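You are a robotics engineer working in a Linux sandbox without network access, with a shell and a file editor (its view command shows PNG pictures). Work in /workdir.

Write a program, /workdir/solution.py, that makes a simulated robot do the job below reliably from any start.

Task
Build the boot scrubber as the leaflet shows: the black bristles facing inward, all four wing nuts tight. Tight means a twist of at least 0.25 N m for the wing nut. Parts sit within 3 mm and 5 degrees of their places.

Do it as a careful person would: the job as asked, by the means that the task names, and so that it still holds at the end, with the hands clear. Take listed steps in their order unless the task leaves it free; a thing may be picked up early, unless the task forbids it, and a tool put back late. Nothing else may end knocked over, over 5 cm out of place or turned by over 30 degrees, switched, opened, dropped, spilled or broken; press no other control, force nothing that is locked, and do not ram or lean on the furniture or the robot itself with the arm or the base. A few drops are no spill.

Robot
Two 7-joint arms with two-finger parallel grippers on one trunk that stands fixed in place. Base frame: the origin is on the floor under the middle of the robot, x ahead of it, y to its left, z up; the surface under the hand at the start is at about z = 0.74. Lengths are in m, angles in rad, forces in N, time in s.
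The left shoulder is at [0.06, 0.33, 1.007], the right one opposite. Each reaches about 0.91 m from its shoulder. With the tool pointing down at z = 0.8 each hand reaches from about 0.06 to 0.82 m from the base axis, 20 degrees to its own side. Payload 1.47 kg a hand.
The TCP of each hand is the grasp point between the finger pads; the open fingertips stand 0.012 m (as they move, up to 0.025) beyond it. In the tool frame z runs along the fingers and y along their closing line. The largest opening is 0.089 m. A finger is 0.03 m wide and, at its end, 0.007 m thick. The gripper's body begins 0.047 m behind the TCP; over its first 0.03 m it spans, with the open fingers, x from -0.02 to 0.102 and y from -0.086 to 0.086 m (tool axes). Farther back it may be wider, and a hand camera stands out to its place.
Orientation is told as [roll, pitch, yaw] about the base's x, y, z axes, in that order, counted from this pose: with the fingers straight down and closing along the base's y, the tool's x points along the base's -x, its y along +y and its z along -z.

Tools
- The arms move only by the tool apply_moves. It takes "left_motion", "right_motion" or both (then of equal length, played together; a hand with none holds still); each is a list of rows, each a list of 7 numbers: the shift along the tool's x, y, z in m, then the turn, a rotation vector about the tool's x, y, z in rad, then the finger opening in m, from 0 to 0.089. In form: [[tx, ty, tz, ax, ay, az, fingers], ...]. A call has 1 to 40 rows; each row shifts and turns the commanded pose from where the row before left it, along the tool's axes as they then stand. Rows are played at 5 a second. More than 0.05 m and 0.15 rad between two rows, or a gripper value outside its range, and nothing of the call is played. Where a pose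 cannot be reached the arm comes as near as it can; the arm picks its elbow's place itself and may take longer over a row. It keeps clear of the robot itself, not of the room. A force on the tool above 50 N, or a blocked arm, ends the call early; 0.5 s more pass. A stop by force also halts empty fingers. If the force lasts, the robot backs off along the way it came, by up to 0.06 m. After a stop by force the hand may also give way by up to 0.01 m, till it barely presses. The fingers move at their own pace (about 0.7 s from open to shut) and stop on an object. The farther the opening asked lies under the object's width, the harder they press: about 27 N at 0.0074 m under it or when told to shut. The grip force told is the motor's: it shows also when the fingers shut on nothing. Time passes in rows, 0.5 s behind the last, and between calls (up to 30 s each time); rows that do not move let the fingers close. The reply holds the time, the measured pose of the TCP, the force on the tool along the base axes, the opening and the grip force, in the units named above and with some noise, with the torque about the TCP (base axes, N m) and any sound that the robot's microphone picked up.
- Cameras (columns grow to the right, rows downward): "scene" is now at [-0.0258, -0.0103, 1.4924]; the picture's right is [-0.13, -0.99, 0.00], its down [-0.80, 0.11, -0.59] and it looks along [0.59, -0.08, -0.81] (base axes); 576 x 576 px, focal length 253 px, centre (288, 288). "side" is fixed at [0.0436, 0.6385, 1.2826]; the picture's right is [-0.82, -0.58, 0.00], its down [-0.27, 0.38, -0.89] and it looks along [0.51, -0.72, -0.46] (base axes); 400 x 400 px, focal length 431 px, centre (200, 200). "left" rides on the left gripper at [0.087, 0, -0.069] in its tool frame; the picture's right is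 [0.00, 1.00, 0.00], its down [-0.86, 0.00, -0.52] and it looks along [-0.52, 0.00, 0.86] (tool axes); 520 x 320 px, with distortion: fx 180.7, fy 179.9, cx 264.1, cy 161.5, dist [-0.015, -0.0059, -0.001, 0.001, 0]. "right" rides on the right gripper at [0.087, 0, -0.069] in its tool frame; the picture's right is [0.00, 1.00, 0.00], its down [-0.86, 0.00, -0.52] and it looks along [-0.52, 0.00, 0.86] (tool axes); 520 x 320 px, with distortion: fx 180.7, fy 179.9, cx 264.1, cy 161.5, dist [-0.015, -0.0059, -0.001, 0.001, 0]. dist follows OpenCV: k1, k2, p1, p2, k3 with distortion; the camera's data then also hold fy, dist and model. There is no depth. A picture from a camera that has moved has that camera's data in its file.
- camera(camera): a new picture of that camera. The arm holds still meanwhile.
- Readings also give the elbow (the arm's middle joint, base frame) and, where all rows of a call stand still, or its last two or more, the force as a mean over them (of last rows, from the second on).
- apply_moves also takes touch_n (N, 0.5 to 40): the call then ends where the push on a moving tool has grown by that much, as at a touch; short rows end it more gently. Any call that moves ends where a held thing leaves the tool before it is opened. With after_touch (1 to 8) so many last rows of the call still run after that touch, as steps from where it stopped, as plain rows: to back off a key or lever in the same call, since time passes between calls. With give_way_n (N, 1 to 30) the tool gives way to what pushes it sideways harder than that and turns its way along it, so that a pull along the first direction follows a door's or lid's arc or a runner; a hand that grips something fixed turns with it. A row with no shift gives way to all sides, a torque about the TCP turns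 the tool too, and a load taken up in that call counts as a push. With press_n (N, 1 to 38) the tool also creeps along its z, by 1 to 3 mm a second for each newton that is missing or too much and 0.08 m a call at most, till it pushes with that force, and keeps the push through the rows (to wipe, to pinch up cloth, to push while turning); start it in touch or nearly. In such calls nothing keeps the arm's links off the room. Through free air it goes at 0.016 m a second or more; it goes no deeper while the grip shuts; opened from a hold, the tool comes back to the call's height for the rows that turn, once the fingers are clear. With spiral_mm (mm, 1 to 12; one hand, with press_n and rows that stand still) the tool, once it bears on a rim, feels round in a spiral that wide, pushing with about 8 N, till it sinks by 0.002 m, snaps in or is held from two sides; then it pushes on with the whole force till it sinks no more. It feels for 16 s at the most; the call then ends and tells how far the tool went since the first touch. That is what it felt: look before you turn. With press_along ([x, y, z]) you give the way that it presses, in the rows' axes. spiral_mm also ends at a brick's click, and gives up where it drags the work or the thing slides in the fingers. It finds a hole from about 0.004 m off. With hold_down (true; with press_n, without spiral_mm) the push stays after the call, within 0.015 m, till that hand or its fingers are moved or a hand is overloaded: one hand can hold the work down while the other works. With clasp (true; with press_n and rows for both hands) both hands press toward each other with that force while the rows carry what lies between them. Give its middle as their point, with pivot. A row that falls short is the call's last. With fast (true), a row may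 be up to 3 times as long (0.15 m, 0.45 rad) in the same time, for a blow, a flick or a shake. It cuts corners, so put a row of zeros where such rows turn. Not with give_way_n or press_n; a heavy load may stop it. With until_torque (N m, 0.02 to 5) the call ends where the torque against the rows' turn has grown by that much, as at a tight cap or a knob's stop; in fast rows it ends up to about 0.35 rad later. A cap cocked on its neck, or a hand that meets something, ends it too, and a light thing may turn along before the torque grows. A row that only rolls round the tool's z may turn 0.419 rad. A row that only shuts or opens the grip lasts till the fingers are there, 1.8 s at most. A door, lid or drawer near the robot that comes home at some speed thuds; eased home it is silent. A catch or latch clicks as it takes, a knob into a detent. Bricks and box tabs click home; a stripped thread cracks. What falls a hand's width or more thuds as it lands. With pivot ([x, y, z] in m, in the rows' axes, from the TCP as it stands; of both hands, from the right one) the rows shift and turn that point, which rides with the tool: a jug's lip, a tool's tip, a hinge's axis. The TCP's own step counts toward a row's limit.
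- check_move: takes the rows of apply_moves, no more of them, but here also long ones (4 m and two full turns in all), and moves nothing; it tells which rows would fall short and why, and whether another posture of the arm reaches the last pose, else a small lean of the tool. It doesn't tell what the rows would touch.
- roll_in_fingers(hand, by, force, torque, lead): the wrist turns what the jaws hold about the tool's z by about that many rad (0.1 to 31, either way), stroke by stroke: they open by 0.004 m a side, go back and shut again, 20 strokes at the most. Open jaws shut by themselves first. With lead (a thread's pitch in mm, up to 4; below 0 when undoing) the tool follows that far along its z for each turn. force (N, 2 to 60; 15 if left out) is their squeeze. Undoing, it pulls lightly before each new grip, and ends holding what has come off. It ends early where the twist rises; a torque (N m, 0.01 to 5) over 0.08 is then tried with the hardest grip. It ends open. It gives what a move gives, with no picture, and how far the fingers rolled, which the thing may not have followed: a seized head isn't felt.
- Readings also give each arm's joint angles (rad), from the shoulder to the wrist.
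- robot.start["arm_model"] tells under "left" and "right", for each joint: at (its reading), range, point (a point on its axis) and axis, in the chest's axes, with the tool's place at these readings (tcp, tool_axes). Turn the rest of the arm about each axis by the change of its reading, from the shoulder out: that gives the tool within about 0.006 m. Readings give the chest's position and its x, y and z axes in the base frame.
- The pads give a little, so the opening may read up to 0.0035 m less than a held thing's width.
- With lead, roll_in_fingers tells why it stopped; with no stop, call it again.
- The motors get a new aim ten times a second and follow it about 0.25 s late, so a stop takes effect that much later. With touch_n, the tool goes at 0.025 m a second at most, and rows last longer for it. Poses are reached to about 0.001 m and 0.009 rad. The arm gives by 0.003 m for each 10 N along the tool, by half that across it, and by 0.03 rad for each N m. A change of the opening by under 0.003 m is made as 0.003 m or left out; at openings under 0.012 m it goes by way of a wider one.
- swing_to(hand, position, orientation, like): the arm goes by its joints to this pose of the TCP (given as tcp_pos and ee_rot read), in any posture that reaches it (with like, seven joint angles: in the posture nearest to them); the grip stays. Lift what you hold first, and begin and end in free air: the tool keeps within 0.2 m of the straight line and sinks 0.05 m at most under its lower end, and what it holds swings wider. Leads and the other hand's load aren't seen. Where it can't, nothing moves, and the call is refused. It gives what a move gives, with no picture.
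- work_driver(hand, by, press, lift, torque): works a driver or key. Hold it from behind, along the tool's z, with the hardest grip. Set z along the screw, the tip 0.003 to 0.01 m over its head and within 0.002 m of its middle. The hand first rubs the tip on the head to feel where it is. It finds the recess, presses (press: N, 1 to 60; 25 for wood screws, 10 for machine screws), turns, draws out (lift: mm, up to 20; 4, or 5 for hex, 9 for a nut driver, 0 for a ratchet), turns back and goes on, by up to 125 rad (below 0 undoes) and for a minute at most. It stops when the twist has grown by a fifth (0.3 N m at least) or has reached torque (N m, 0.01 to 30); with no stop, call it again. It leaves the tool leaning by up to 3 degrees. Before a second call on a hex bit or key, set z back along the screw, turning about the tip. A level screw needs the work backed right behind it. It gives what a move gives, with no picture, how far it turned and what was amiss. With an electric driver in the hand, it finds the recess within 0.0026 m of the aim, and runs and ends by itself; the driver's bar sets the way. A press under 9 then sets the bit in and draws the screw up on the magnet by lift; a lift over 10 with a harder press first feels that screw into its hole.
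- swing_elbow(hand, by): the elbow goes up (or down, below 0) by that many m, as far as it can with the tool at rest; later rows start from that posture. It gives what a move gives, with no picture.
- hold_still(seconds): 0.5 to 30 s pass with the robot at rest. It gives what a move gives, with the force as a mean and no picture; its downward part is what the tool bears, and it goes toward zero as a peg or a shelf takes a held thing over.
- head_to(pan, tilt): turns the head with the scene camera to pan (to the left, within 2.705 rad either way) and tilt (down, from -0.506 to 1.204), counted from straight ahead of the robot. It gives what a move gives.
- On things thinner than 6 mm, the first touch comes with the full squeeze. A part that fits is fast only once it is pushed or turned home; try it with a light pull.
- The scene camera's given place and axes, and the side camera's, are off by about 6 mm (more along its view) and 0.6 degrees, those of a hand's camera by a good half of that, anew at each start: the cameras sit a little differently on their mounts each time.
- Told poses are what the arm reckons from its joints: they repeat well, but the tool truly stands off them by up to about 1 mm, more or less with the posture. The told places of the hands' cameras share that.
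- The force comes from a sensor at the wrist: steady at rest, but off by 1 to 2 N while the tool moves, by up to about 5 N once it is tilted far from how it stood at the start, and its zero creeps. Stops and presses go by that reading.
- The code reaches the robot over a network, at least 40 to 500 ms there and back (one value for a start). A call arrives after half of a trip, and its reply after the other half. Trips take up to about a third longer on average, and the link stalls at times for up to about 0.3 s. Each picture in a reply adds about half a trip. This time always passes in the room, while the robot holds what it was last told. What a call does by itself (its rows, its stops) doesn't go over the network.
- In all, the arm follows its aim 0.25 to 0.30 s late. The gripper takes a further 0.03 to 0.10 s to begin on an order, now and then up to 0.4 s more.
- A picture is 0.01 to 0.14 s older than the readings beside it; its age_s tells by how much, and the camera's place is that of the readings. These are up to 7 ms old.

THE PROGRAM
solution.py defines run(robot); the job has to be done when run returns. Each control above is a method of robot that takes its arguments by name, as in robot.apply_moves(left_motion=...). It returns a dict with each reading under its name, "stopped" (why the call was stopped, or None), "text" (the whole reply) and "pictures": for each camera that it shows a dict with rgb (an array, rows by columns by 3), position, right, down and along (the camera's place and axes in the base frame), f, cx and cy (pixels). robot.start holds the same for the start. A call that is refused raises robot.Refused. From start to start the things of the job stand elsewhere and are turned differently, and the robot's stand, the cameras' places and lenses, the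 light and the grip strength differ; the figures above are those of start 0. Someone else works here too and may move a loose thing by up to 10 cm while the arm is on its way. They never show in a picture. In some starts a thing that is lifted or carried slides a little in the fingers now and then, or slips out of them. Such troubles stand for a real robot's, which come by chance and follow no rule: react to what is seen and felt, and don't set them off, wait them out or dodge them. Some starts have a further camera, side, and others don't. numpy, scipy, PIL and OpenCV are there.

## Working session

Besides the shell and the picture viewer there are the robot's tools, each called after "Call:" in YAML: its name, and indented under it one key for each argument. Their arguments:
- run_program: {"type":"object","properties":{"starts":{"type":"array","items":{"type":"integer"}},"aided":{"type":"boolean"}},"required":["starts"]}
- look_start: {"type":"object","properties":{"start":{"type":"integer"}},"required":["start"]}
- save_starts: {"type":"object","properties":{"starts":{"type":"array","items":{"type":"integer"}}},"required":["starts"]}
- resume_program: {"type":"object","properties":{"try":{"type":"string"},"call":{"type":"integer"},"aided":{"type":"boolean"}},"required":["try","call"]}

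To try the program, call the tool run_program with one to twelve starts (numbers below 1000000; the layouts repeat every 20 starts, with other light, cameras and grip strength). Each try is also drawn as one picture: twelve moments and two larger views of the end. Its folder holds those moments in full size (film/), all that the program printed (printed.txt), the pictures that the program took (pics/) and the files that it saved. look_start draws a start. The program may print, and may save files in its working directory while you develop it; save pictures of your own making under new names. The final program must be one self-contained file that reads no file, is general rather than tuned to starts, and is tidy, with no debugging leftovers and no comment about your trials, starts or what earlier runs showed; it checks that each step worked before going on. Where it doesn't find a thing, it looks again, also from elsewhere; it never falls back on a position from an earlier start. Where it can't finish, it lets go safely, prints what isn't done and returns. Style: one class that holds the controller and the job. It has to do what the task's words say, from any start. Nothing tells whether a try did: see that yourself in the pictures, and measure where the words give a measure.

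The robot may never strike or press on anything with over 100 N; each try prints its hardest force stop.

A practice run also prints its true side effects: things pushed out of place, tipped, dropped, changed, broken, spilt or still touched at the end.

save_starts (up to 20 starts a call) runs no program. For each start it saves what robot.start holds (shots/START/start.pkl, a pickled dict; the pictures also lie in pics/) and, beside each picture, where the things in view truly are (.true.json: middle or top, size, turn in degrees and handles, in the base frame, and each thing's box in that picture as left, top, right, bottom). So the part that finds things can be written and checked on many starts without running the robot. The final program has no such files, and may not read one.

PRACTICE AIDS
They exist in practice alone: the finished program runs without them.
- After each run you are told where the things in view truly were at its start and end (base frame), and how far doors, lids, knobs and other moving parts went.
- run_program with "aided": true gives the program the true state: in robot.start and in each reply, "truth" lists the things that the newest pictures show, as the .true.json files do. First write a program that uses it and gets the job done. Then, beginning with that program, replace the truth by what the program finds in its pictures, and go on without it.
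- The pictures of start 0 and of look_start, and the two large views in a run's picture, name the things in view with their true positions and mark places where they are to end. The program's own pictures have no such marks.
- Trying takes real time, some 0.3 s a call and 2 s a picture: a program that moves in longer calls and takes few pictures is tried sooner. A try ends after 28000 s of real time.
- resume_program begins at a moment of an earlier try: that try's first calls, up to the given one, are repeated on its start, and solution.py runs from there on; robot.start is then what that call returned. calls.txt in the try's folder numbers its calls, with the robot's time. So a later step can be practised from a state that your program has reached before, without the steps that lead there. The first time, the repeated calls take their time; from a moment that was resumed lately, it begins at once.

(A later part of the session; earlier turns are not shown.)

```bash
cd /workdir/dev; ls; wc -l src/*.py; cat mk.sh; cat src/00_head.py src/10_shapes.py
```

```text
__pycache__
build.py
cal.pkl
cal0.py
cal0_left.npy
cal0_right.npy
cal1.npy
cal1.py
cal1l.npy
cam.py
cases.py
col.pkl
col3.pkl
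crop.py
data.py
devtail.py
lf.py
lg.sh
lr.sh
mk.sh
mlib.py
mlib2.py
mont.py
ov1.py
ov2.py
ov3.py
pv.py
rc.py
sol.py
src
src_v1
src_v2
survey.py
t_cal.py
t_col.py
t_col2.py
t_col3.py
t_dim.py
t_em.py
t_fing.py
t_glob.py
t_glob2.py
t_loc.py
t_mask.py
t_ov.py
t_plan.py
t_reach.py
t_rec.py
t_rel.py
t_scene.py
t_x.py
t_z.py
tl.py
tt.py
v1.py
v2.py
v3.py
v4.py
v5.py
x1.py
x2.py
x3.py
xlib.py
  102 src/00_head.py
  147 src/10_shapes.py
  144 src/20_pictures.py
  200 src/30_search.py
  175 src/40_plan.py
  745 src/50_job.py
 1513 total
cd /workdir/dev; python build.py; cat sol.py devtail.py > ../solution.py; python -c "import ast;ast.parse(open('/workdir/solution.py').read())"
"""Builds the boot scrubber: sole brushes, mud bar, side brushes, then four wing nuts."""
import functools
import itertools
from types import SimpleNamespace as Record

import cv2
import numpy as np
from scipy import ndimage
from scipy.optimize import least_squares
from scipy.spatial import KDTree
from scipy.spatial.transform import Rotation

TABLE = 0.74                        # height of the bench top
SIDE = {"left": 1, "right": -1}
OTHER = {"left": "right", "right": "left"}
UP = np.array([0.0, 0.0, 1.0])
HAND_DOWN = np.diag([-1.0, 1.0, -1.0])

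# How surfaces look. Bare steel is METAL where it mirrors the sky and MIRROR where it mirrors the bench.
BENCH, WOOD, FIBRE, BLACK, METAL, MIRROR, PLATE, ORANGE, PAPER, ROOM, UNSEEN = range(11)
# look, share; then against the bench: log brightness, spread; redness, its slope, spread; yellowness, spread
TINTS = [
    (BENCH, 0.8, 0.0, 0.16, 1.0, -0.35, 0.07, 0.0, 0.011),
    (BENCH, 0.2, -0.6, 0.45, 1.2, -0.35, 0.18, 0.0, 0.022),
    (WOOD, 0.5, 0.48, 0.17, 0.97, -1.2, 0.19, 0.058, 0.021),
    (WOOD, 0.3, -0.4, 0.4, 1.76, -0.65, 0.2, 0.067, 0.02),
    (WOOD, 0.2, -1.2, 0.35, 2.45, -0.55, 0.3, 0.096, 0.05),
    (FIBRE, 1.0, -0.65, 0.4, 1.85, -0.75, 0.28, 0.125, 0.046),
    (BLACK, 0.8, -2.0, 0.45, 0.1, 0.0, 0.22, 0.0, 0.04),
    (BLACK, 0.2, -1.2, 0.5, 0.8, 0.0, 0.5, 0.0, 0.05),
    (METAL, 0.55, 0.5, 0.3, 0.08, -0.1, 0.17, 0.008, 0.015),
    (METAL, 0.45, -0.5, 0.5, 0.15, 0.0, 0.25, 0.04, 0.04),
    (MIRROR, 0.8, -0.65, 0.4, 1.1, -1.0, 0.4, 0.01, 0.027),
    (MIRROR, 0.2, -1.0, 0.5, 0.2, 0.0, 0.35, 0.06, 0.05),
    (PLATE, 0.85, -0.45, 0.35, -0.14, 0.0, 0.14, 0.092, 0.032),
    (PLATE, 0.15, -2.0, 0.5, 0.1, 0.0, 0.35, 0.09, 0.08),
    (ORANGE, 0.9, -0.05, 0.3, 1.42, -0.75, 0.18, 0.0, 0.018),
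    (ORANGE, 0.1, -1.7, 0.35, 2.1, 0.0, 0.5, -0.1, 0.08),
    (PAPER, 0.6, 0.6, 0.25, 0.09, -0.1, 0.1, 0.02, 0.012),
    (PAPER, 0.4, -0.5, 0.6, 0.35, 0.1, 0.4, 0.035, 0.03),
]


# ---------------------------------------------------------------- poses

def spin(rotation_vector):
    if np.ndim(rotation_vector) == 1:
        return cv2.Rodrigues(np.array(rotation_vector, float))[0]
    return Rotation.from_rotvec(rotation_vector).as_matrix()


def pose(point=(0, 0, 0), axes=np.eye(3)):
    result = np.eye(4)
    result[:3, :3], result[:3, 3] = axes, point
    return result


def flat(x, y, z, yaw=0.0):
    return pose((x, y, z), spin(UP * yaw))


def shifted(place, by):
    return pose(place[:3, 3] + by, place[:3, :3])


def nudged(place, change):
    """The pose shifted by change[:3] and turned by change[3:], both in its own axes."""
    return place @ pose(change[:3], spin(change[3:6]))


def carry(place, points):
    return points @ place[:3, :3].T + place[:3, 3]


def unit(vectors):
    return vectors / (np.linalg.norm(vectors, axis=-1, keepdims=True) + 1e-12)


def inverse(place):
    return pose(-place[:3, 3] @ place[:3, :3], place[:3, :3].T)


def tilt(place):
    return np.arccos(np.clip(place[2, 2], -1, 1))


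def wrap(angle):
    return (angle + np.pi) % (2 * np.pi) - np.pi


def swing(start, end):
    """The smallest rotation vector that takes one direction to another."""
    normal = start[[1, 2, 0]] * end[[2, 0, 1]] - start[[2, 0, 1]] * end[[1, 2, 0]]
    return unit(normal) * np.arctan2(np.linalg.norm(normal), start @ end)


def gap(a, b):
    """Distance and angle between two poses."""
    cosine = (np.trace(a[:3, :3].T @ b[:3, :3]) - 1) / 2
    return np.linalg.norm(a[:3, 3] - b[:3, 3]), np.arccos(np.clip(cosine, -1, 1))


# ---------------------------------------------------------------- shapes (drawn in mm)

def prism(outline, low, high, look, order=(0, 1, 2), crisp=True):
    """A convex solid: the outline swept from low to high, its axes then put in that order."""
    n = len(outline)
    corners = np.array([(*q, z) for z in (low, high) for q in outline])[:, order] / 1000
    faces = [list(range(n)), list(range(n, 2 * n))]
    faces += [[i, (i + 1) % n, (i + 1) % n + n, i + n] for i in range(n)]
    first = corners[[face[:3] for face in faces]]
    normals = unit(np.cross(first[:, 1] - first[:, 0], first[:, 2] - first[:, 1]))
    normals *= np.sign(((first[:, 0] - corners.mean(0)) * normals).sum(1))[:, None]
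    edges = [edge for i in range(n) for edge in (
        (i, (i + 1) % n, 0, i + 2), (i + n, (i + 1) % n + n, 1, i + 2), (i, i + n, i + 2, (i - 1) % n + 2))]
    wire = np.vstack([np.linspace(corners[a], corners[b], 2 + int(np.linalg.norm(corners[a] - corners[b]) / 0.02))
                      for a, b, _, _ in edges])
    return Record(corners=corners, faces=faces, edges=edges, wire=np.unique(wire, axis=0), normals=normals,
                  offsets=(normals * first[:, 0]).sum(1), look=look, crisp=crisp)


def block(x, y, z, look, crisp=True):
    return prism([(x[0], y[0]), (x[1], y[0]), (x[1], y[1]), (x[0], y[1])], *z, look, crisp=crisp)


def rod(x, y, radius, z, look, crisp=True, sides=16):
    angles = np.arange(sides) * 2 * np.pi / sides
    return prism(np.c_[x + radius * np.cos(angles), y + radius * np.sin(angles)], *z, look, crisp=crisp)


def depth_in(solid, points):
    return (solid.offsets - points @ solid.normals.T).min(-1)


def hidden(points, eye, solids):
    """Which of the points the solids hide from the eye."""
    sight = eye - points
    start = points + unit(sight) * 0.0006
    result = np.zeros(len(points), bool)
    for solid in solids:
        rate = sight @ solid.normals.T + 1e-12
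        crossing = (solid.offsets - start @ solid.normals.T) / rate
        result |= np.where(rate < 0, crossing, 0).max(1) < np.where(rate > 0, crossing, 1).min(1)
    return result


def skin(solids, spacing):
    """Evenly spread surface points with their normals, areas and looks."""
    rows = []
    for solid in solids:
        for face, normal in zip(solid.faces, solid.normals):
            ring = solid.corners[face]
            along = unit(ring[1] - ring[0])
            basis = np.array([along, np.cross(normal, along)])
            plane = (ring - ring[0]) @ basis.T
            size = np.ptp(plane, axis=0)
            counts = np.maximum(np.round(size / spacing), 1).astype(int)
            grid = plane.min(0) + (np.indices(counts).reshape(2, -1).T + 0.5) * size / counts
            points = ring[0] + grid @ basis
            keep = depth_in(solid, points) > -1e-6
            for other in solids:
                if other is not solid:
                    keep &= depth_in(other, points + normal * 0.0002) < 0
            rows += [(*q, *normal, np.prod(size / counts), solid.look) for q in points[keep]]
    rows = np.array(rows, np.float32)
    return Record(points=rows[:, :3], normals=rows[:, 3:6], areas=rows[:, 6], looks=rows[:, 7].astype(int))


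def seams(solids, spacing):
    """Points along the crisp edges, with the edges' directions and their two faces' normals."""
    rows, creased = [], []
    for solid in (solid for solid in solids if solid.crisp):
        for a, b, one, two in solid.edges:
            start, step = solid.corners[a], solid.corners[b] - solid.corners[a]
            length = np.linalg.norm(step)
            count = max(round(length / spacing), int(length > 0.001))
            rows += [(start + step * (i + 0.5) / count, unit(step), solid.normals[one], solid.normals[two])
                     for i in range(count)]
            creased += [solid.look != PLATE and solid.normals[one] @ solid.normals[two] < 0.3] * count
    points, tangents, one, two = np.array(rows).reshape(-1, 4, 3).transpose(1, 0, 2)
    return Record(points=points, tangents=tangents, faces=np.array([one, two]), creased=np.array(creased))


def shape(solids, spacing, seam_spacing=0.004, rolls=(0,)):
    """A thing's model. rolls are the angles about its x, in degrees, at which it can lie on the bench."""
    corners = np.vstack([solid.corners for solid in solids])
    return Record(solids=solids, corners=corners, middle=(corners.min(0) + corners.max(0)) / 2,
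                  size=np.ptp(corners, axis=0), skin=skin(solids, spacing), seams=seams(solids, seam_spacing),
                  cloud=np.vstack([corners, skin(solids, max(spacing / 3, 0.005)).points]), sights=None,
                  hull=[block(*zip(corners.min(0) * 1000, corners.max(0) * 1000), BLACK)],
                  attitudes=spin(np.outer(np.radians(rolls), (1, 0, 0))))


def make_shapes():
    """The things on the bench. Each has x along its length and stands on z = 0."""
    both = (-1, 1)
    frame = [block((-124.8, 99.6), (-134.5, 134.5), (3, 11.3), PLATE), block((-99, 75), (-110, 110), (0, 3), PLATE, False)]
    for a, b in itertools.product(both, both):
        frame += [rod(74 * a, 31 * b, 3, (11, 32), METAL, sides=8),
                  rod(65 * a, 105 * b, 9.7, (11, 51), PLATE, sides=12),
                  rod(65 * a, 105 * b, 3.5, (51, 108), METAL, sides=8),
                  block(sorted((-110 + 4 * a, -110 + 11 * a)), sorted((59 * b, 79 * b)), (11, 39), PLATE)]
    frame += [block((-114, -106), sorted((72 * b, 79 * b)), (11, 39), PLATE, False) for b in both]
    sole = [block((-90, 90), (-25, 25), (0, 18), WOOD), block((-57, 57), (-22, 22), (18, 42), FIBRE, False)]
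    sole += [rod(74 * a, 0, 4.35, (-0.05, 18.05), BLACK) for a in both]
    side = [block((-90, 90), (-14, 14), (0, 40), WOOD), block((-45, 45), (14, 42), (3, 37), BLACK, False)]
    side += [rod(65 * a, 0, 4.35, (-0.05, 40.05), BLACK) for a in both]
    wing = np.array([(6, 10), (11, 18.5), (14, 20.5), (18, 21), (20.5, 15), (17, 8), (9, 3)])
    nut = [rod(0, 0, 9, (0, 10), METAL), rod(0, 0, 4, (-0.05, 10.05), BLACK, sides=12)]
    nut += [prism(wing * (a, 1), -2, 2, METAL, (0, 2, 1)) for a in both]
    board = [block((-115, 115), (-25, 25), (0, 8), ORANGE)]
    board += [rod(x, 0, 3, (8, 17), ORANGE, False, 6) for x in (-90, -30, 30, 90)]
    rest = [block((-50, 50), sorted((4 * a, 25 * a)), (0, 16), ORANGE) for a in both]
    leaflet = [prism([(0, 0), (135, 265), (137, 264), (2, 0)], -210, 210, PAPER, (2, 0, 1))]
    return {"frame": shape(frame, 0.02), "sole brush": shape(sole, 0.011, rolls=(0, 90, 180)),
            "side brush": shape(side, 0.011, rolls=(0, 90, -90)),
            "mud bar": shape([block((-70, 70), (-3, 3), (0, 45), METAL)], 0.008, rolls=(0, 90)),
            "wing nut": shape(nut, 0.0028, 0.002, rolls=(0, 90, 123)), "peg board": shape(board, 0.013),
            "rest": shape(rest, 0.011), "leaflet": shape(leaflet, 0.03, 0.01)}


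SHAPES = make_shapes()


def fingertip(width):
    """How far the fingers reach beyond the TCP at that opening."""
    return np.sqrt(0.055 ** 2 - (0.035465 - (0.0889 - width) / 2) ** 2) - 0.030039


def finger_solids(width):
    tip, inner = fingertip(width) * 1000, width * 500
    outlines = [[(0, 0), (7, 0), (7, -17), (0, -17)], [(0, -17), (11, -17), (11, -42), (0, -42)],
                [(0, -42), (14, -40), (42, -74), (42, -95), (3, -95)]]
    return [prism((np.array(outline) + (inner, tip)) * (side, 1), -half, half, BLACK, (2, 0, 1))
            for outline, half in zip(outlines, (14, 15, 16)) for side in (-1, 1)]


@functools.lru_cache(None)
def hand_solids(millimetres):
    """The fingers at that opening, then the palm, the camera, the gripper's body and the wrist, in the tool's axes."""
    return finger_solids(millimetres / 1000) + [
        block((-22, 22), (-54, 54), (-80, -46), BLACK), block((60, 110), (-27, 27), (-115, -53), BLACK),
        block((-44, 70), (-56, 56), (-190, -80), BLACK), block((-64, 64), (-64, 64), (-310, -190), BLACK)]



def hand_points(opening):
    return np.vstack([solid.wire for solid in hand_solids(round(1000 * opening))])
```

```bash
cd /workdir/dev; cat src/20_pictures.py src/30_search.py
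```

```text
# ---------------------------------------------------------------- pictures

def make_view(name, picture, correction):
    """A picture, freed of lens distortion, with its camera. The told place is kept apart from the corrected one."""
    left, _, right = np.linalg.svd(np.array([picture["right"], picture["down"], picture["along"]], float).T)
    told = pose(picture["position"], left @ right)
    focal = np.array([picture["f"], picture.get("fy", picture["f"])])
    centre = np.array([picture["cx"], picture["cy"]]) - 0.5
    rgb = picture["rgb"].astype(np.float32)
    matrix = np.array([[focal[0], 0, centre[0]], [0, focal[1], centre[1]], [0, 0, 1]])
    maps = cv2.initUndistortRectifyMap(matrix, np.array(picture.get("dist", np.zeros(5)), float), None, matrix,
                                       rgb.shape[1::-1], cv2.CV_32FC1)
    rgb = cv2.remap(rgb, *maps, cv2.INTER_CUBIC, borderMode=cv2.BORDER_REPLICATE).clip(0, 255)
    return Record(name=name, rgb=rgb, told=told, place=nudged(told, correction), focal=focal, centre=centre,
                  tints=None, screens=[], blind=np.zeros(rgb.shape[:2], np.uint8))


def project(view, points, place=None):
    place = view.place if place is None else place
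    local = (points - place[:3, 3]) @ place[:3, :3]
    return local[..., :2] / np.maximum(local[..., 2:], 0.005) * view.focal + view.centre


def ground(view, pixels, height):
    """Where the rays of these pixels come to that height."""
    rays = ((pixels - view.centre) / view.focal) @ view.place[:3, :2].T + view.place[:3, 2]
    return view.place[:3, 3] + rays * ((height - view.place[2, 3]) / np.minimum(rays[..., 2], -0.02))[..., None]


def sample(image, pixels, blend=cv2.INTER_LINEAR):
    """The image at a table of pixels, 0 outside it."""
    return cv2.remap(image, pixels.astype(np.float32), None, blend)


def paint(image, view, solid, place, value):
    """Fills the solid's outline in the image."""
    points = carry(place, solid.wire)
    points = points[(points - view.place[:3, 3]) @ view.place[:3, 2] > 0.02]
    if len(points) > 2:
        pixels = np.round(project(view, points) * 4).astype(np.int32)
        cv2.fillConvexPoly(image, cv2.convexHull(pixels), int(value), shift=2)


def mask_hand(view, tool, width):
    """Marks the part of a hand camera's picture that the hand itself fills."""
    view.screens = [(hand_solids(round(width * 1000))[:6], tool)]
    for solid in view.screens[0][0]:
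        paint(view.blind, view, solid, tool, 1)
    view.blind[-14:] = 1
    view.blind = cv2.dilate(view.blind, np.ones((3, 3), np.uint8))


def expected_looks(view, bench, things):
    """What each pixel should show if the things are where they are believed to be."""
    looks = np.full(view.blind.shape, ROOM, np.uint8)
    paint(looks, view, bench, np.eye(4), BENCH)
    layers = []
    for thing in things:
        for solid in SHAPES[thing.kind].solids:
            corners = carry(thing.place, solid.corners)
            distance = np.linalg.norm(corners.mean(0) - view.place[:3, 3])
            layers.append((corners[:, 2].max() > TABLE + 0.013, -distance, solid, thing.place))
    for *_, solid, place in sorted(layers, key=lambda layer: layer[:2]):
        paint(looks, view, solid, place, solid.look)
    looks[view.blind > 0] = UNSEEN
    return looks


def find_edges(view, model, place, reach, screens=()):
    """Pairs the model's visible edge points with the picture's edges, up to reach pixels off."""
    eye = carry(inverse(place), view.place[:3, 3])
    facing = (model.seams.faces * unit(eye - model.seams.points)).sum(2)
    keep = (facing[0] * facing[1] < 0) | ((facing.min(0) > 0.15) & model.seams.creased)
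    keep[keep] = ~hidden(model.seams.points[keep], eye, model.solids)
    points, tangents = model.seams.points[keep], model.seams.tangents[keep]
    world = carry(place, points)
    pixels = project(view, world)
    along = unit(project(view, carry(place, points + tangents * 0.0005)) - pixels)
    keep = (world - view.place[:3, 3]) @ view.place[:3, 2] > 0.02
    keep &= np.all((pixels > 5) & (pixels < np.array(view.blind.shape[::-1]) - (6, 14)), 1)
    framed = keep.sum()
    for solids, stand in view.screens + [(SHAPES[other.kind].solids, other.place) for other in screens]:
        back = inverse(stand)
        keep &= ~hidden(carry(back, world), carry(back, view.place[:3, 3]), solids)
    if not keep.any():
        return None
    points, pixels, along = points[keep], pixels[keep], along[keep]
    across = along[:, ::-1] * (1, -1)
    steps = np.arange(-reach - 1.5, reach + 1.51, 0.25)
    line = pixels[:, None] + across[:, None] * steps[:, None]
    profile = np.mean([sample(view.rgb, line + along[:, None] * k, cv2.INTER_CUBIC) for k in (-0.7, 0, 0.7)], 0)
    slope = ndimage.gaussian_filter1d(profile, 2.2, axis=1, order=1) * 4
    strength = np.linalg.norm(slope, axis=2)
    peak = (strength >= np.roll(strength, 1, 1)) & (strength > np.roll(strength, -1, 1)) & (abs(steps) <= reach)
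    best = (strength * peak * np.exp(-(steps / reach) ** 2)).argmax(1)
    rows = np.arange(len(best))
    before, top, after = (strength[rows, np.clip(best + k, 0, len(steps) - 1)] for k in (-1, 0, 1))
    offset = steps[best] + 0.125 * (before - after) / np.minimum(before - 2 * top + after, -1e-6)
    weight = np.clip((top / np.sqrt(profile[rows, best].mean(1).clip(0) + 20) - 0.4) / 1.2, 0, 1) * peak[rows, best]
    return Record(view=view, points=points, pixels=pixels + across * offset[:, None] * peak[rows, best, None],
                  across=across, weight=weight, rising=np.sign(slope[rows, best].sum(1)), framed=framed)


def fit_edges(views, model, place, spread, reaches=(4, 2.5, 1.5), screens=(), mount=None):
    """Fits a pose to the edges in the views. spread is how far each of its six parts may be off.

    With mount = (correction, spread) the camera's place on its mount is fitted too. Gives the
    pose, the share of its edge points that the pictures bear out, and the camera's correction.
    """
    correction, mount_spread = mount or (np.zeros(6), np.zeros(6))
    spreads = np.r_[spread, mount_spread, 0.2]
    free = spreads > 0
    change = np.zeros(13)

    def spell_out(values):
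        change[free] = values * spreads[free]
        return nudged(place, change)

    def misses(values):
        now = spell_out(values)
        return np.concatenate([
            ((project(e.view, carry(now, e.points), nudged(e.view.told, correction + change[6:12]) if mount else None)
              - e.pixels) * e.across).sum(1) + change[12] * e.rising for e in edges])

    def cost(values):
        miss = misses(values)
        return np.r_[weight * np.sign(miss) * np.sqrt(np.log1p((miss / softness) ** 2)), values]

    values, support = np.zeros(free.sum()), 0.0
    for reach in reaches:
        edges = [find_edges(view, model, spell_out(values), reach, screens) for view in views]
        edges = [e for e in edges if e]
        if not edges:
            break
        weight, softness = np.concatenate([e.weight for e in edges]), reach / 3
        values = least_squares(cost, values, method="lm", diff_step=None, xtol=1e-3, ftol=1e-4, max_nfev=150).x
        borne_out = (abs(misses(values)) < 0.8) & (weight > 0.1)
        support = borne_out.sum() / max(len(borne_out), 0.45 * sum(e.framed for e in edges), 15 * len(views))
        if mount:
            for view in views:
                view.place = nudged(view.told, correction + change[6:12])
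    return spell_out(values), support, correction + change[6:12]


# ---------------------------------------------------------------- finding things

INSIDE, HALO = 150, 60              # points by which a pose is judged, on the thing and beside it


def colours(view):
    """Log brightness, red over blue and green over blue of every pixel."""
    logs = np.log(cv2.GaussianBlur(view.rgb, (0, 0), 0.7) + 6)
    return logs.mean(2), logs[..., 0] - logs[..., 2], logs[..., 1] - logs[..., 2]


def against_bench(view, expected):
    """Brightness, redness and yellowness of every pixel, measured against the bench round it."""
    light, red, green = colours(view)
    warm = (red > 0.22) & (light > 3.0)
    if (warm & (expected == BENCH)).sum() > 500:
        warm &= expected == BENCH
    usual, abstain = [], np.indices(warm[4::8, 4::8].shape).sum(0) % 3 * 9 - 9     # evens out in a median
    for values, fallback in ((light, 4.6), (red, 0.56), (green - 0.6 * red, 0.0)):
        middle = np.median(values[warm]) if warm.any() else fallback
        coarse = np.where(warm[4::8, 4::8], values[4::8, 4::8], middle + abstain)
        coarse = ndimage.gaussian_filter(ndimage.median_filter(coarse, 13), 1.5)
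        usual.append(cv2.resize(coarse.astype(np.float32), warm.shape[::-1]))
    return light - usual[0], red / np.maximum(usual[1], 0.25), green - 0.6 * red - usual[2]


def tint_odds(view, expected):
    """The log likelihood of each look at every pixel."""
    light, redness, yellow = against_bench(view, expected)
    tints = list(TINTS)
    if (expected == PLATE).sum() > 300:
        light1, red1, yellow1 = (np.median(c[expected == PLATE]) for c in (light, redness, yellow))
        tints.append((PLATE, 1.0, light1, 0.35, red1, 0.0, 0.14, yellow1, 0.025))
    odds = np.full((UNSEEN + 1, *light.shape), 0.5, np.float32)
    for look, share, light1, spread1, red1, slope, spread2, yellow1, spread3 in tints:
        off = ((light - light1) / spread1) ** 2 + ((redness - red1 - slope * (light - light1)) / spread2) ** 2
        off = 1 / (1 + (off + ((yellow - yellow1) / spread3) ** 2) / 5) ** 2
        odds[look] += share / (spread1 * spread2 * spread3) * off * off
    grain = cv2.GaussianBlur(abs(light - cv2.GaussianBlur(light, (0, 0), 1.5)), (0, 0), 2.5)
    odds[FIBRE] *= np.clip(grain / 0.05, 0.3, 2) ** 2
    odds[ROOM] = odds[[BLACK, METAL, PLATE, PAPER]].max(0)
    return np.log(odds)


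def evidence(view, model, bench, things):
    """For each look of the model: how much better it explains a pixel than what is known already."""
    expected = expected_looks(view, bench, things)
    if view.tints is None:
        view.tints = tint_odds(view, expected)
    known = np.take_along_axis(view.tints, expected[None].astype(int), 0)[0]
    known = np.where(expected == METAL, np.maximum(known, view.tints[MIRROR]), known)
    border = cv2.morphologyEx(expected, cv2.MORPH_GRADIENT, np.ones((5, 5), np.uint8)) > 0
    ceiling = np.where(border | (expected == ROOM) | (expected == PAPER), 0.8, 3)
    gains = np.zeros((PAPER + 1, *expected.shape), np.float32)
    for look in {*model.skin.looks, *[MIRROR] * (METAL in model.skin.looks)}:
        gains[look] = np.clip(view.tints[look] - known, -3, ceiling) * (expected != UNSEEN)
    gains[:, [0, -1]] = gains[:, :, [0, -1]] = 0
    return Record(view=view, gains=gains)


def sights(model, directions=300):
    """For viewing directions all round: an even choice of the skin points seen, and a halo of points just beside them."""
    if model.sights is None:
        steps = np.arange(directions)
        height, angle = 1 - (2 * steps + 1) / directions, steps * np.pi * (3 - 5 ** 0.5)
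        rays = np.c_[np.sqrt(1 - height ** 2)[:, None] * np.c_[np.cos(angle), np.sin(angle)], height]
        hide = model.skin
        beside = hide.points + hide.normals * (0.003 + model.size[0] / 25)
        chosen, areas = [], []
        for ray in rays:
            seen = hide.areas * np.maximum(hide.normals @ ray, 0)
            seen[seen > 0] *= ~hidden(hide.points[seen > 0], ray * 10, model.solids)
            clear = ~hidden(beside - ray, ray * 1000, model.solids) * (1.01 - abs(hide.normals @ ray))
            chosen.append(np.r_[spread_over(seen, INSIDE), spread_over(clear, HALO) + len(beside)])
            areas.append(seen.sum() / INSIDE)
        chosen = np.array(chosen)
        model.sights = Record(rays=rays.astype(np.float32), chosen=chosen % len(beside), areas=np.array(areas),
                              points=np.vstack([hide.points, beside]).astype(np.float32)[chosen])
    return model.sights


def spread_over(weights, count):
    total = np.cumsum(weights)
    return np.searchsorted(total, (np.arange(count) + 0.5) / count * total[-1])


def match(clues, model, places, distances):
    """How well each pose explains the pictures: the summed gain, and the area it was summed over."""
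    table, total, covered = sights(model), 0, 0
    axes, origins = places[:, :3, :3].astype(np.float32), places[:, :3, 3].astype(np.float32)
    for clue, usual in zip(clues, distances):
        camera = clue.view.place.astype(np.float32)
        eye = np.einsum("nij,ni->nj", axes, camera[:3, 3] - origins) - model.middle.astype(np.float32)
        sight = unit(eye)
        direction = (sight @ table.rays.T).argmax(1)
        chosen = table.chosen[direction]
        points = table.points[direction] @ (axes.transpose(0, 2, 1) @ camera[:3, :3])
        points += ((origins - camera[:3, 3]) @ camera[:3, :3])[:, None]
        looks = model.skin.looks[chosen]
        if METAL in model.skin.looks:
            rise = (2 * (sight @ model.skin.normals.T) * (axes[:, 2] @ model.skin.normals.T)
                    - (sight * axes[:, 2]).sum(1)[:, None])
            mirrors = (np.take_along_axis(rise, chosen, 1) < -0.05) & (np.arange(INSIDE + HALO) < INSIDE)
            looks = np.where((looks == METAL) & mirrors, MIRROR, looks)
        depth = np.maximum(points[..., 2], 0.005)
        pixel = [(points[..., k] / depth * float(clue.view.focal[k]) + float(clue.view.centre[k] + 0.5))
                 .clip(0, clue.gains.shape[2 - k] - 1).astype(np.int32) for k in (0, 1)]
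        gains = clue.gains[looks, pixel[1], pixel[0]]
        area = table.areas[direction] * (usual / np.linalg.norm(eye, axis=1)) ** 2
        total += (gains[:, :INSIDE].sum(1) - gains[:, INSIDE:].clip(0).sum(1) * INSIDE / HALO) * area
        covered += (gains[:, :INSIDE] != 0).sum(1) * area
    return total, covered


def guess_places(clues, model, attitudes, floors, near, radius, rng):
    """Poses in those attitudes, on those floors, each with a point of its skin on a pixel that favours it."""
    count = len(attitudes)
    axes = Rotation.from_rotvec(np.outer(rng.uniform(0, 2 * np.pi, count), UP)).as_matrix() @ attitudes
    heights = floors - (axes[:, 2] @ model.corners.T).min(1)
    spots = []
    for clue in clues:
        best = cv2.blur(clue.gains.max(0), (2, 2))
        pixels = np.argwhere(best > 1.2)[:, ::-1]
        inside = np.linalg.norm(ground(clue.view, pixels, near[2])[:, :2] - near[:2], axis=1) < radius
        if inside.sum() > 3:
            spots.append((clue.view, pixels[inside]))
    if not spots:
        return np.zeros((0, 4, 4))
    candidates = rng.integers(len(model.skin.points), size=(count, 4))
    facing = np.einsum("nj,nkj->nk", axes[:, 2], model.skin.normals[candidates]).argmax(1)
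    anchors = np.einsum("nij,nj->ni", axes, model.skin.points[candidates[np.arange(count), facing]])
    places = np.tile(np.eye(4), (count, 1, 1))
    places[:, :3, :3] = axes
    for k, (view, pixels) in enumerate(spots):
        part = slice(k, None, len(spots))
        chosen = pixels[rng.integers(len(pixels), size=len(heights[part]))]
        places[part, :3, 3] = ground(view, chosen, heights[part] + anchors[part, 2]) - anchors[part]
    return places


def climb(clues, model, places, freedom, rng, lines=40):
    """Improves the best of the poses by ever smaller random steps; freedom holds the six step sizes."""
    middle = np.median(places[:, :3, 3], axis=0)
    distances = [np.linalg.norm(clue.view.place[:3, 3] - middle) for clue in clues]
    marks = np.concatenate([match(clues, model, places[k:k + 2000], distances)[0] for k in range(0, len(places), 2000)])
    brood = 8 * np.count_nonzero(freedom)
    for scale in 0.72 ** np.arange(10):
        places = places[np.argsort(-marks)[:max(3, round(lines * scale))]]
        steps = rng.normal(size=(len(places), brood, 6)) * freedom * scale
        steps *= rng.random(steps.shape) < 0.6
        steps[:, 0] = 0
        steps, young = steps.reshape(-1, 6), np.repeat(places, brood, 0)
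        centres = young[:, :3, :3] @ model.middle + young[:, :3, 3] + steps[:, :3]
        young[:, :3, :3] = spin(np.outer(steps[:, 5], UP)) @ young[:, :3, :3] @ spin(steps[:, 3:] * (1, 1, 0))
        young[:, :3, 3] = centres - young[:, :3, :3] @ model.middle
        sunk = TABLE - 0.002 - (young[:, 2, :3] @ model.corners.T).min(1) - young[:, 2, 3]
        young[:, 2, 3] += np.maximum(sunk, 0)
        marks, areas = match(clues, model, young, distances)
        best = marks.reshape(-1, brood).argmax(1) + brood * np.arange(len(places))
        places, marks, areas = young[best], marks[best], areas[best]
    best = marks.argmax()
    return Record(place=places[best], mark=marks[best] / len(clues) * 1e6, quality=marks[best] / (areas[best] + 1e-9))


def locate(views, kind, near, radius, bench, others, rng, floors, loose=False):
    """The best pose for a thing of that kind round a point: upright on one of the floors or, if loose, in any way."""
    model, count = SHAPES[kind], 8000 if loose else 3000
    clues = [evidence(view, model, bench, others) for view in views]
    attitudes, floors = np.tile(np.eye(3), (count, 1, 1)), rng.choice(floors, count)
    step, turn = model.size[0] / 12, 0.2 if model.size[0] > 0.1 else 0.5
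    freedom = np.array([step, step, step / 2, 0.35, 0.6 * turn, turn]) * (1, 1, loose, loose, loose, 1)
    if loose:
        astray = rng.normal(size=(count, 3)) * (rng.random((count, 1)) < 0.4) * (0.6, 0.3, 0)
        attitudes = spin(astray) @ rng.choice(model.attitudes, count)
    places = guess_places(clues, model, attitudes, floors, near, radius, rng)
    places = places[inside_bench(bench, places[:, :3, :3] @ model.middle + places[:, :3, 3]) > 0]
    return climb(clues, model, places, freedom, rng) if len(places) else None


def inside_bench(bench, points):
    """How far within the bench's outline the points lie."""
    return (bench.offsets[2:] - points @ bench.normals[2:].T).min(-1)


def find_bench(view):
    """The bench top as a solid: the rectangle round the wood-coloured part of its plane."""
    x, y = np.meshgrid(np.arange(0, 1.4, 0.005), np.arange(-1.2, 1.2, 0.005), indexing="ij")
    light, red, _ = colours(view)
    warm = sample(((red > 0.22) & (light > 3.4)).astype(np.float32), project(view, np.dstack([x, y, x * 0 + TABLE])))
    warm = cv2.morphologyEx((warm > 0.5).astype(np.uint8), cv2.MORPH_CLOSE, np.ones((5, 5), np.uint8))
    groups, count = ndimage.label(cv2.morphologyEx(warm, cv2.MORPH_OPEN, np.ones((21, 21), np.uint8)))
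    sizes = np.bincount(groups.ravel(), minlength=2)
    top = np.isin(groups, 1 + np.flatnonzero(sizes[1:] > 0.3 * sizes[1:].max()))
    if not count:
        return None
    outline = cv2.boxPoints(cv2.minAreaRect(np.c_[x[top], y[top]].astype(np.float32) * 1000))
    outline = outline - unit(outline - outline.mean(0)) * 20.0
    return prism(outline.astype(float), TABLE * 1000 - 1, TABLE * 1000, BENCH)
```

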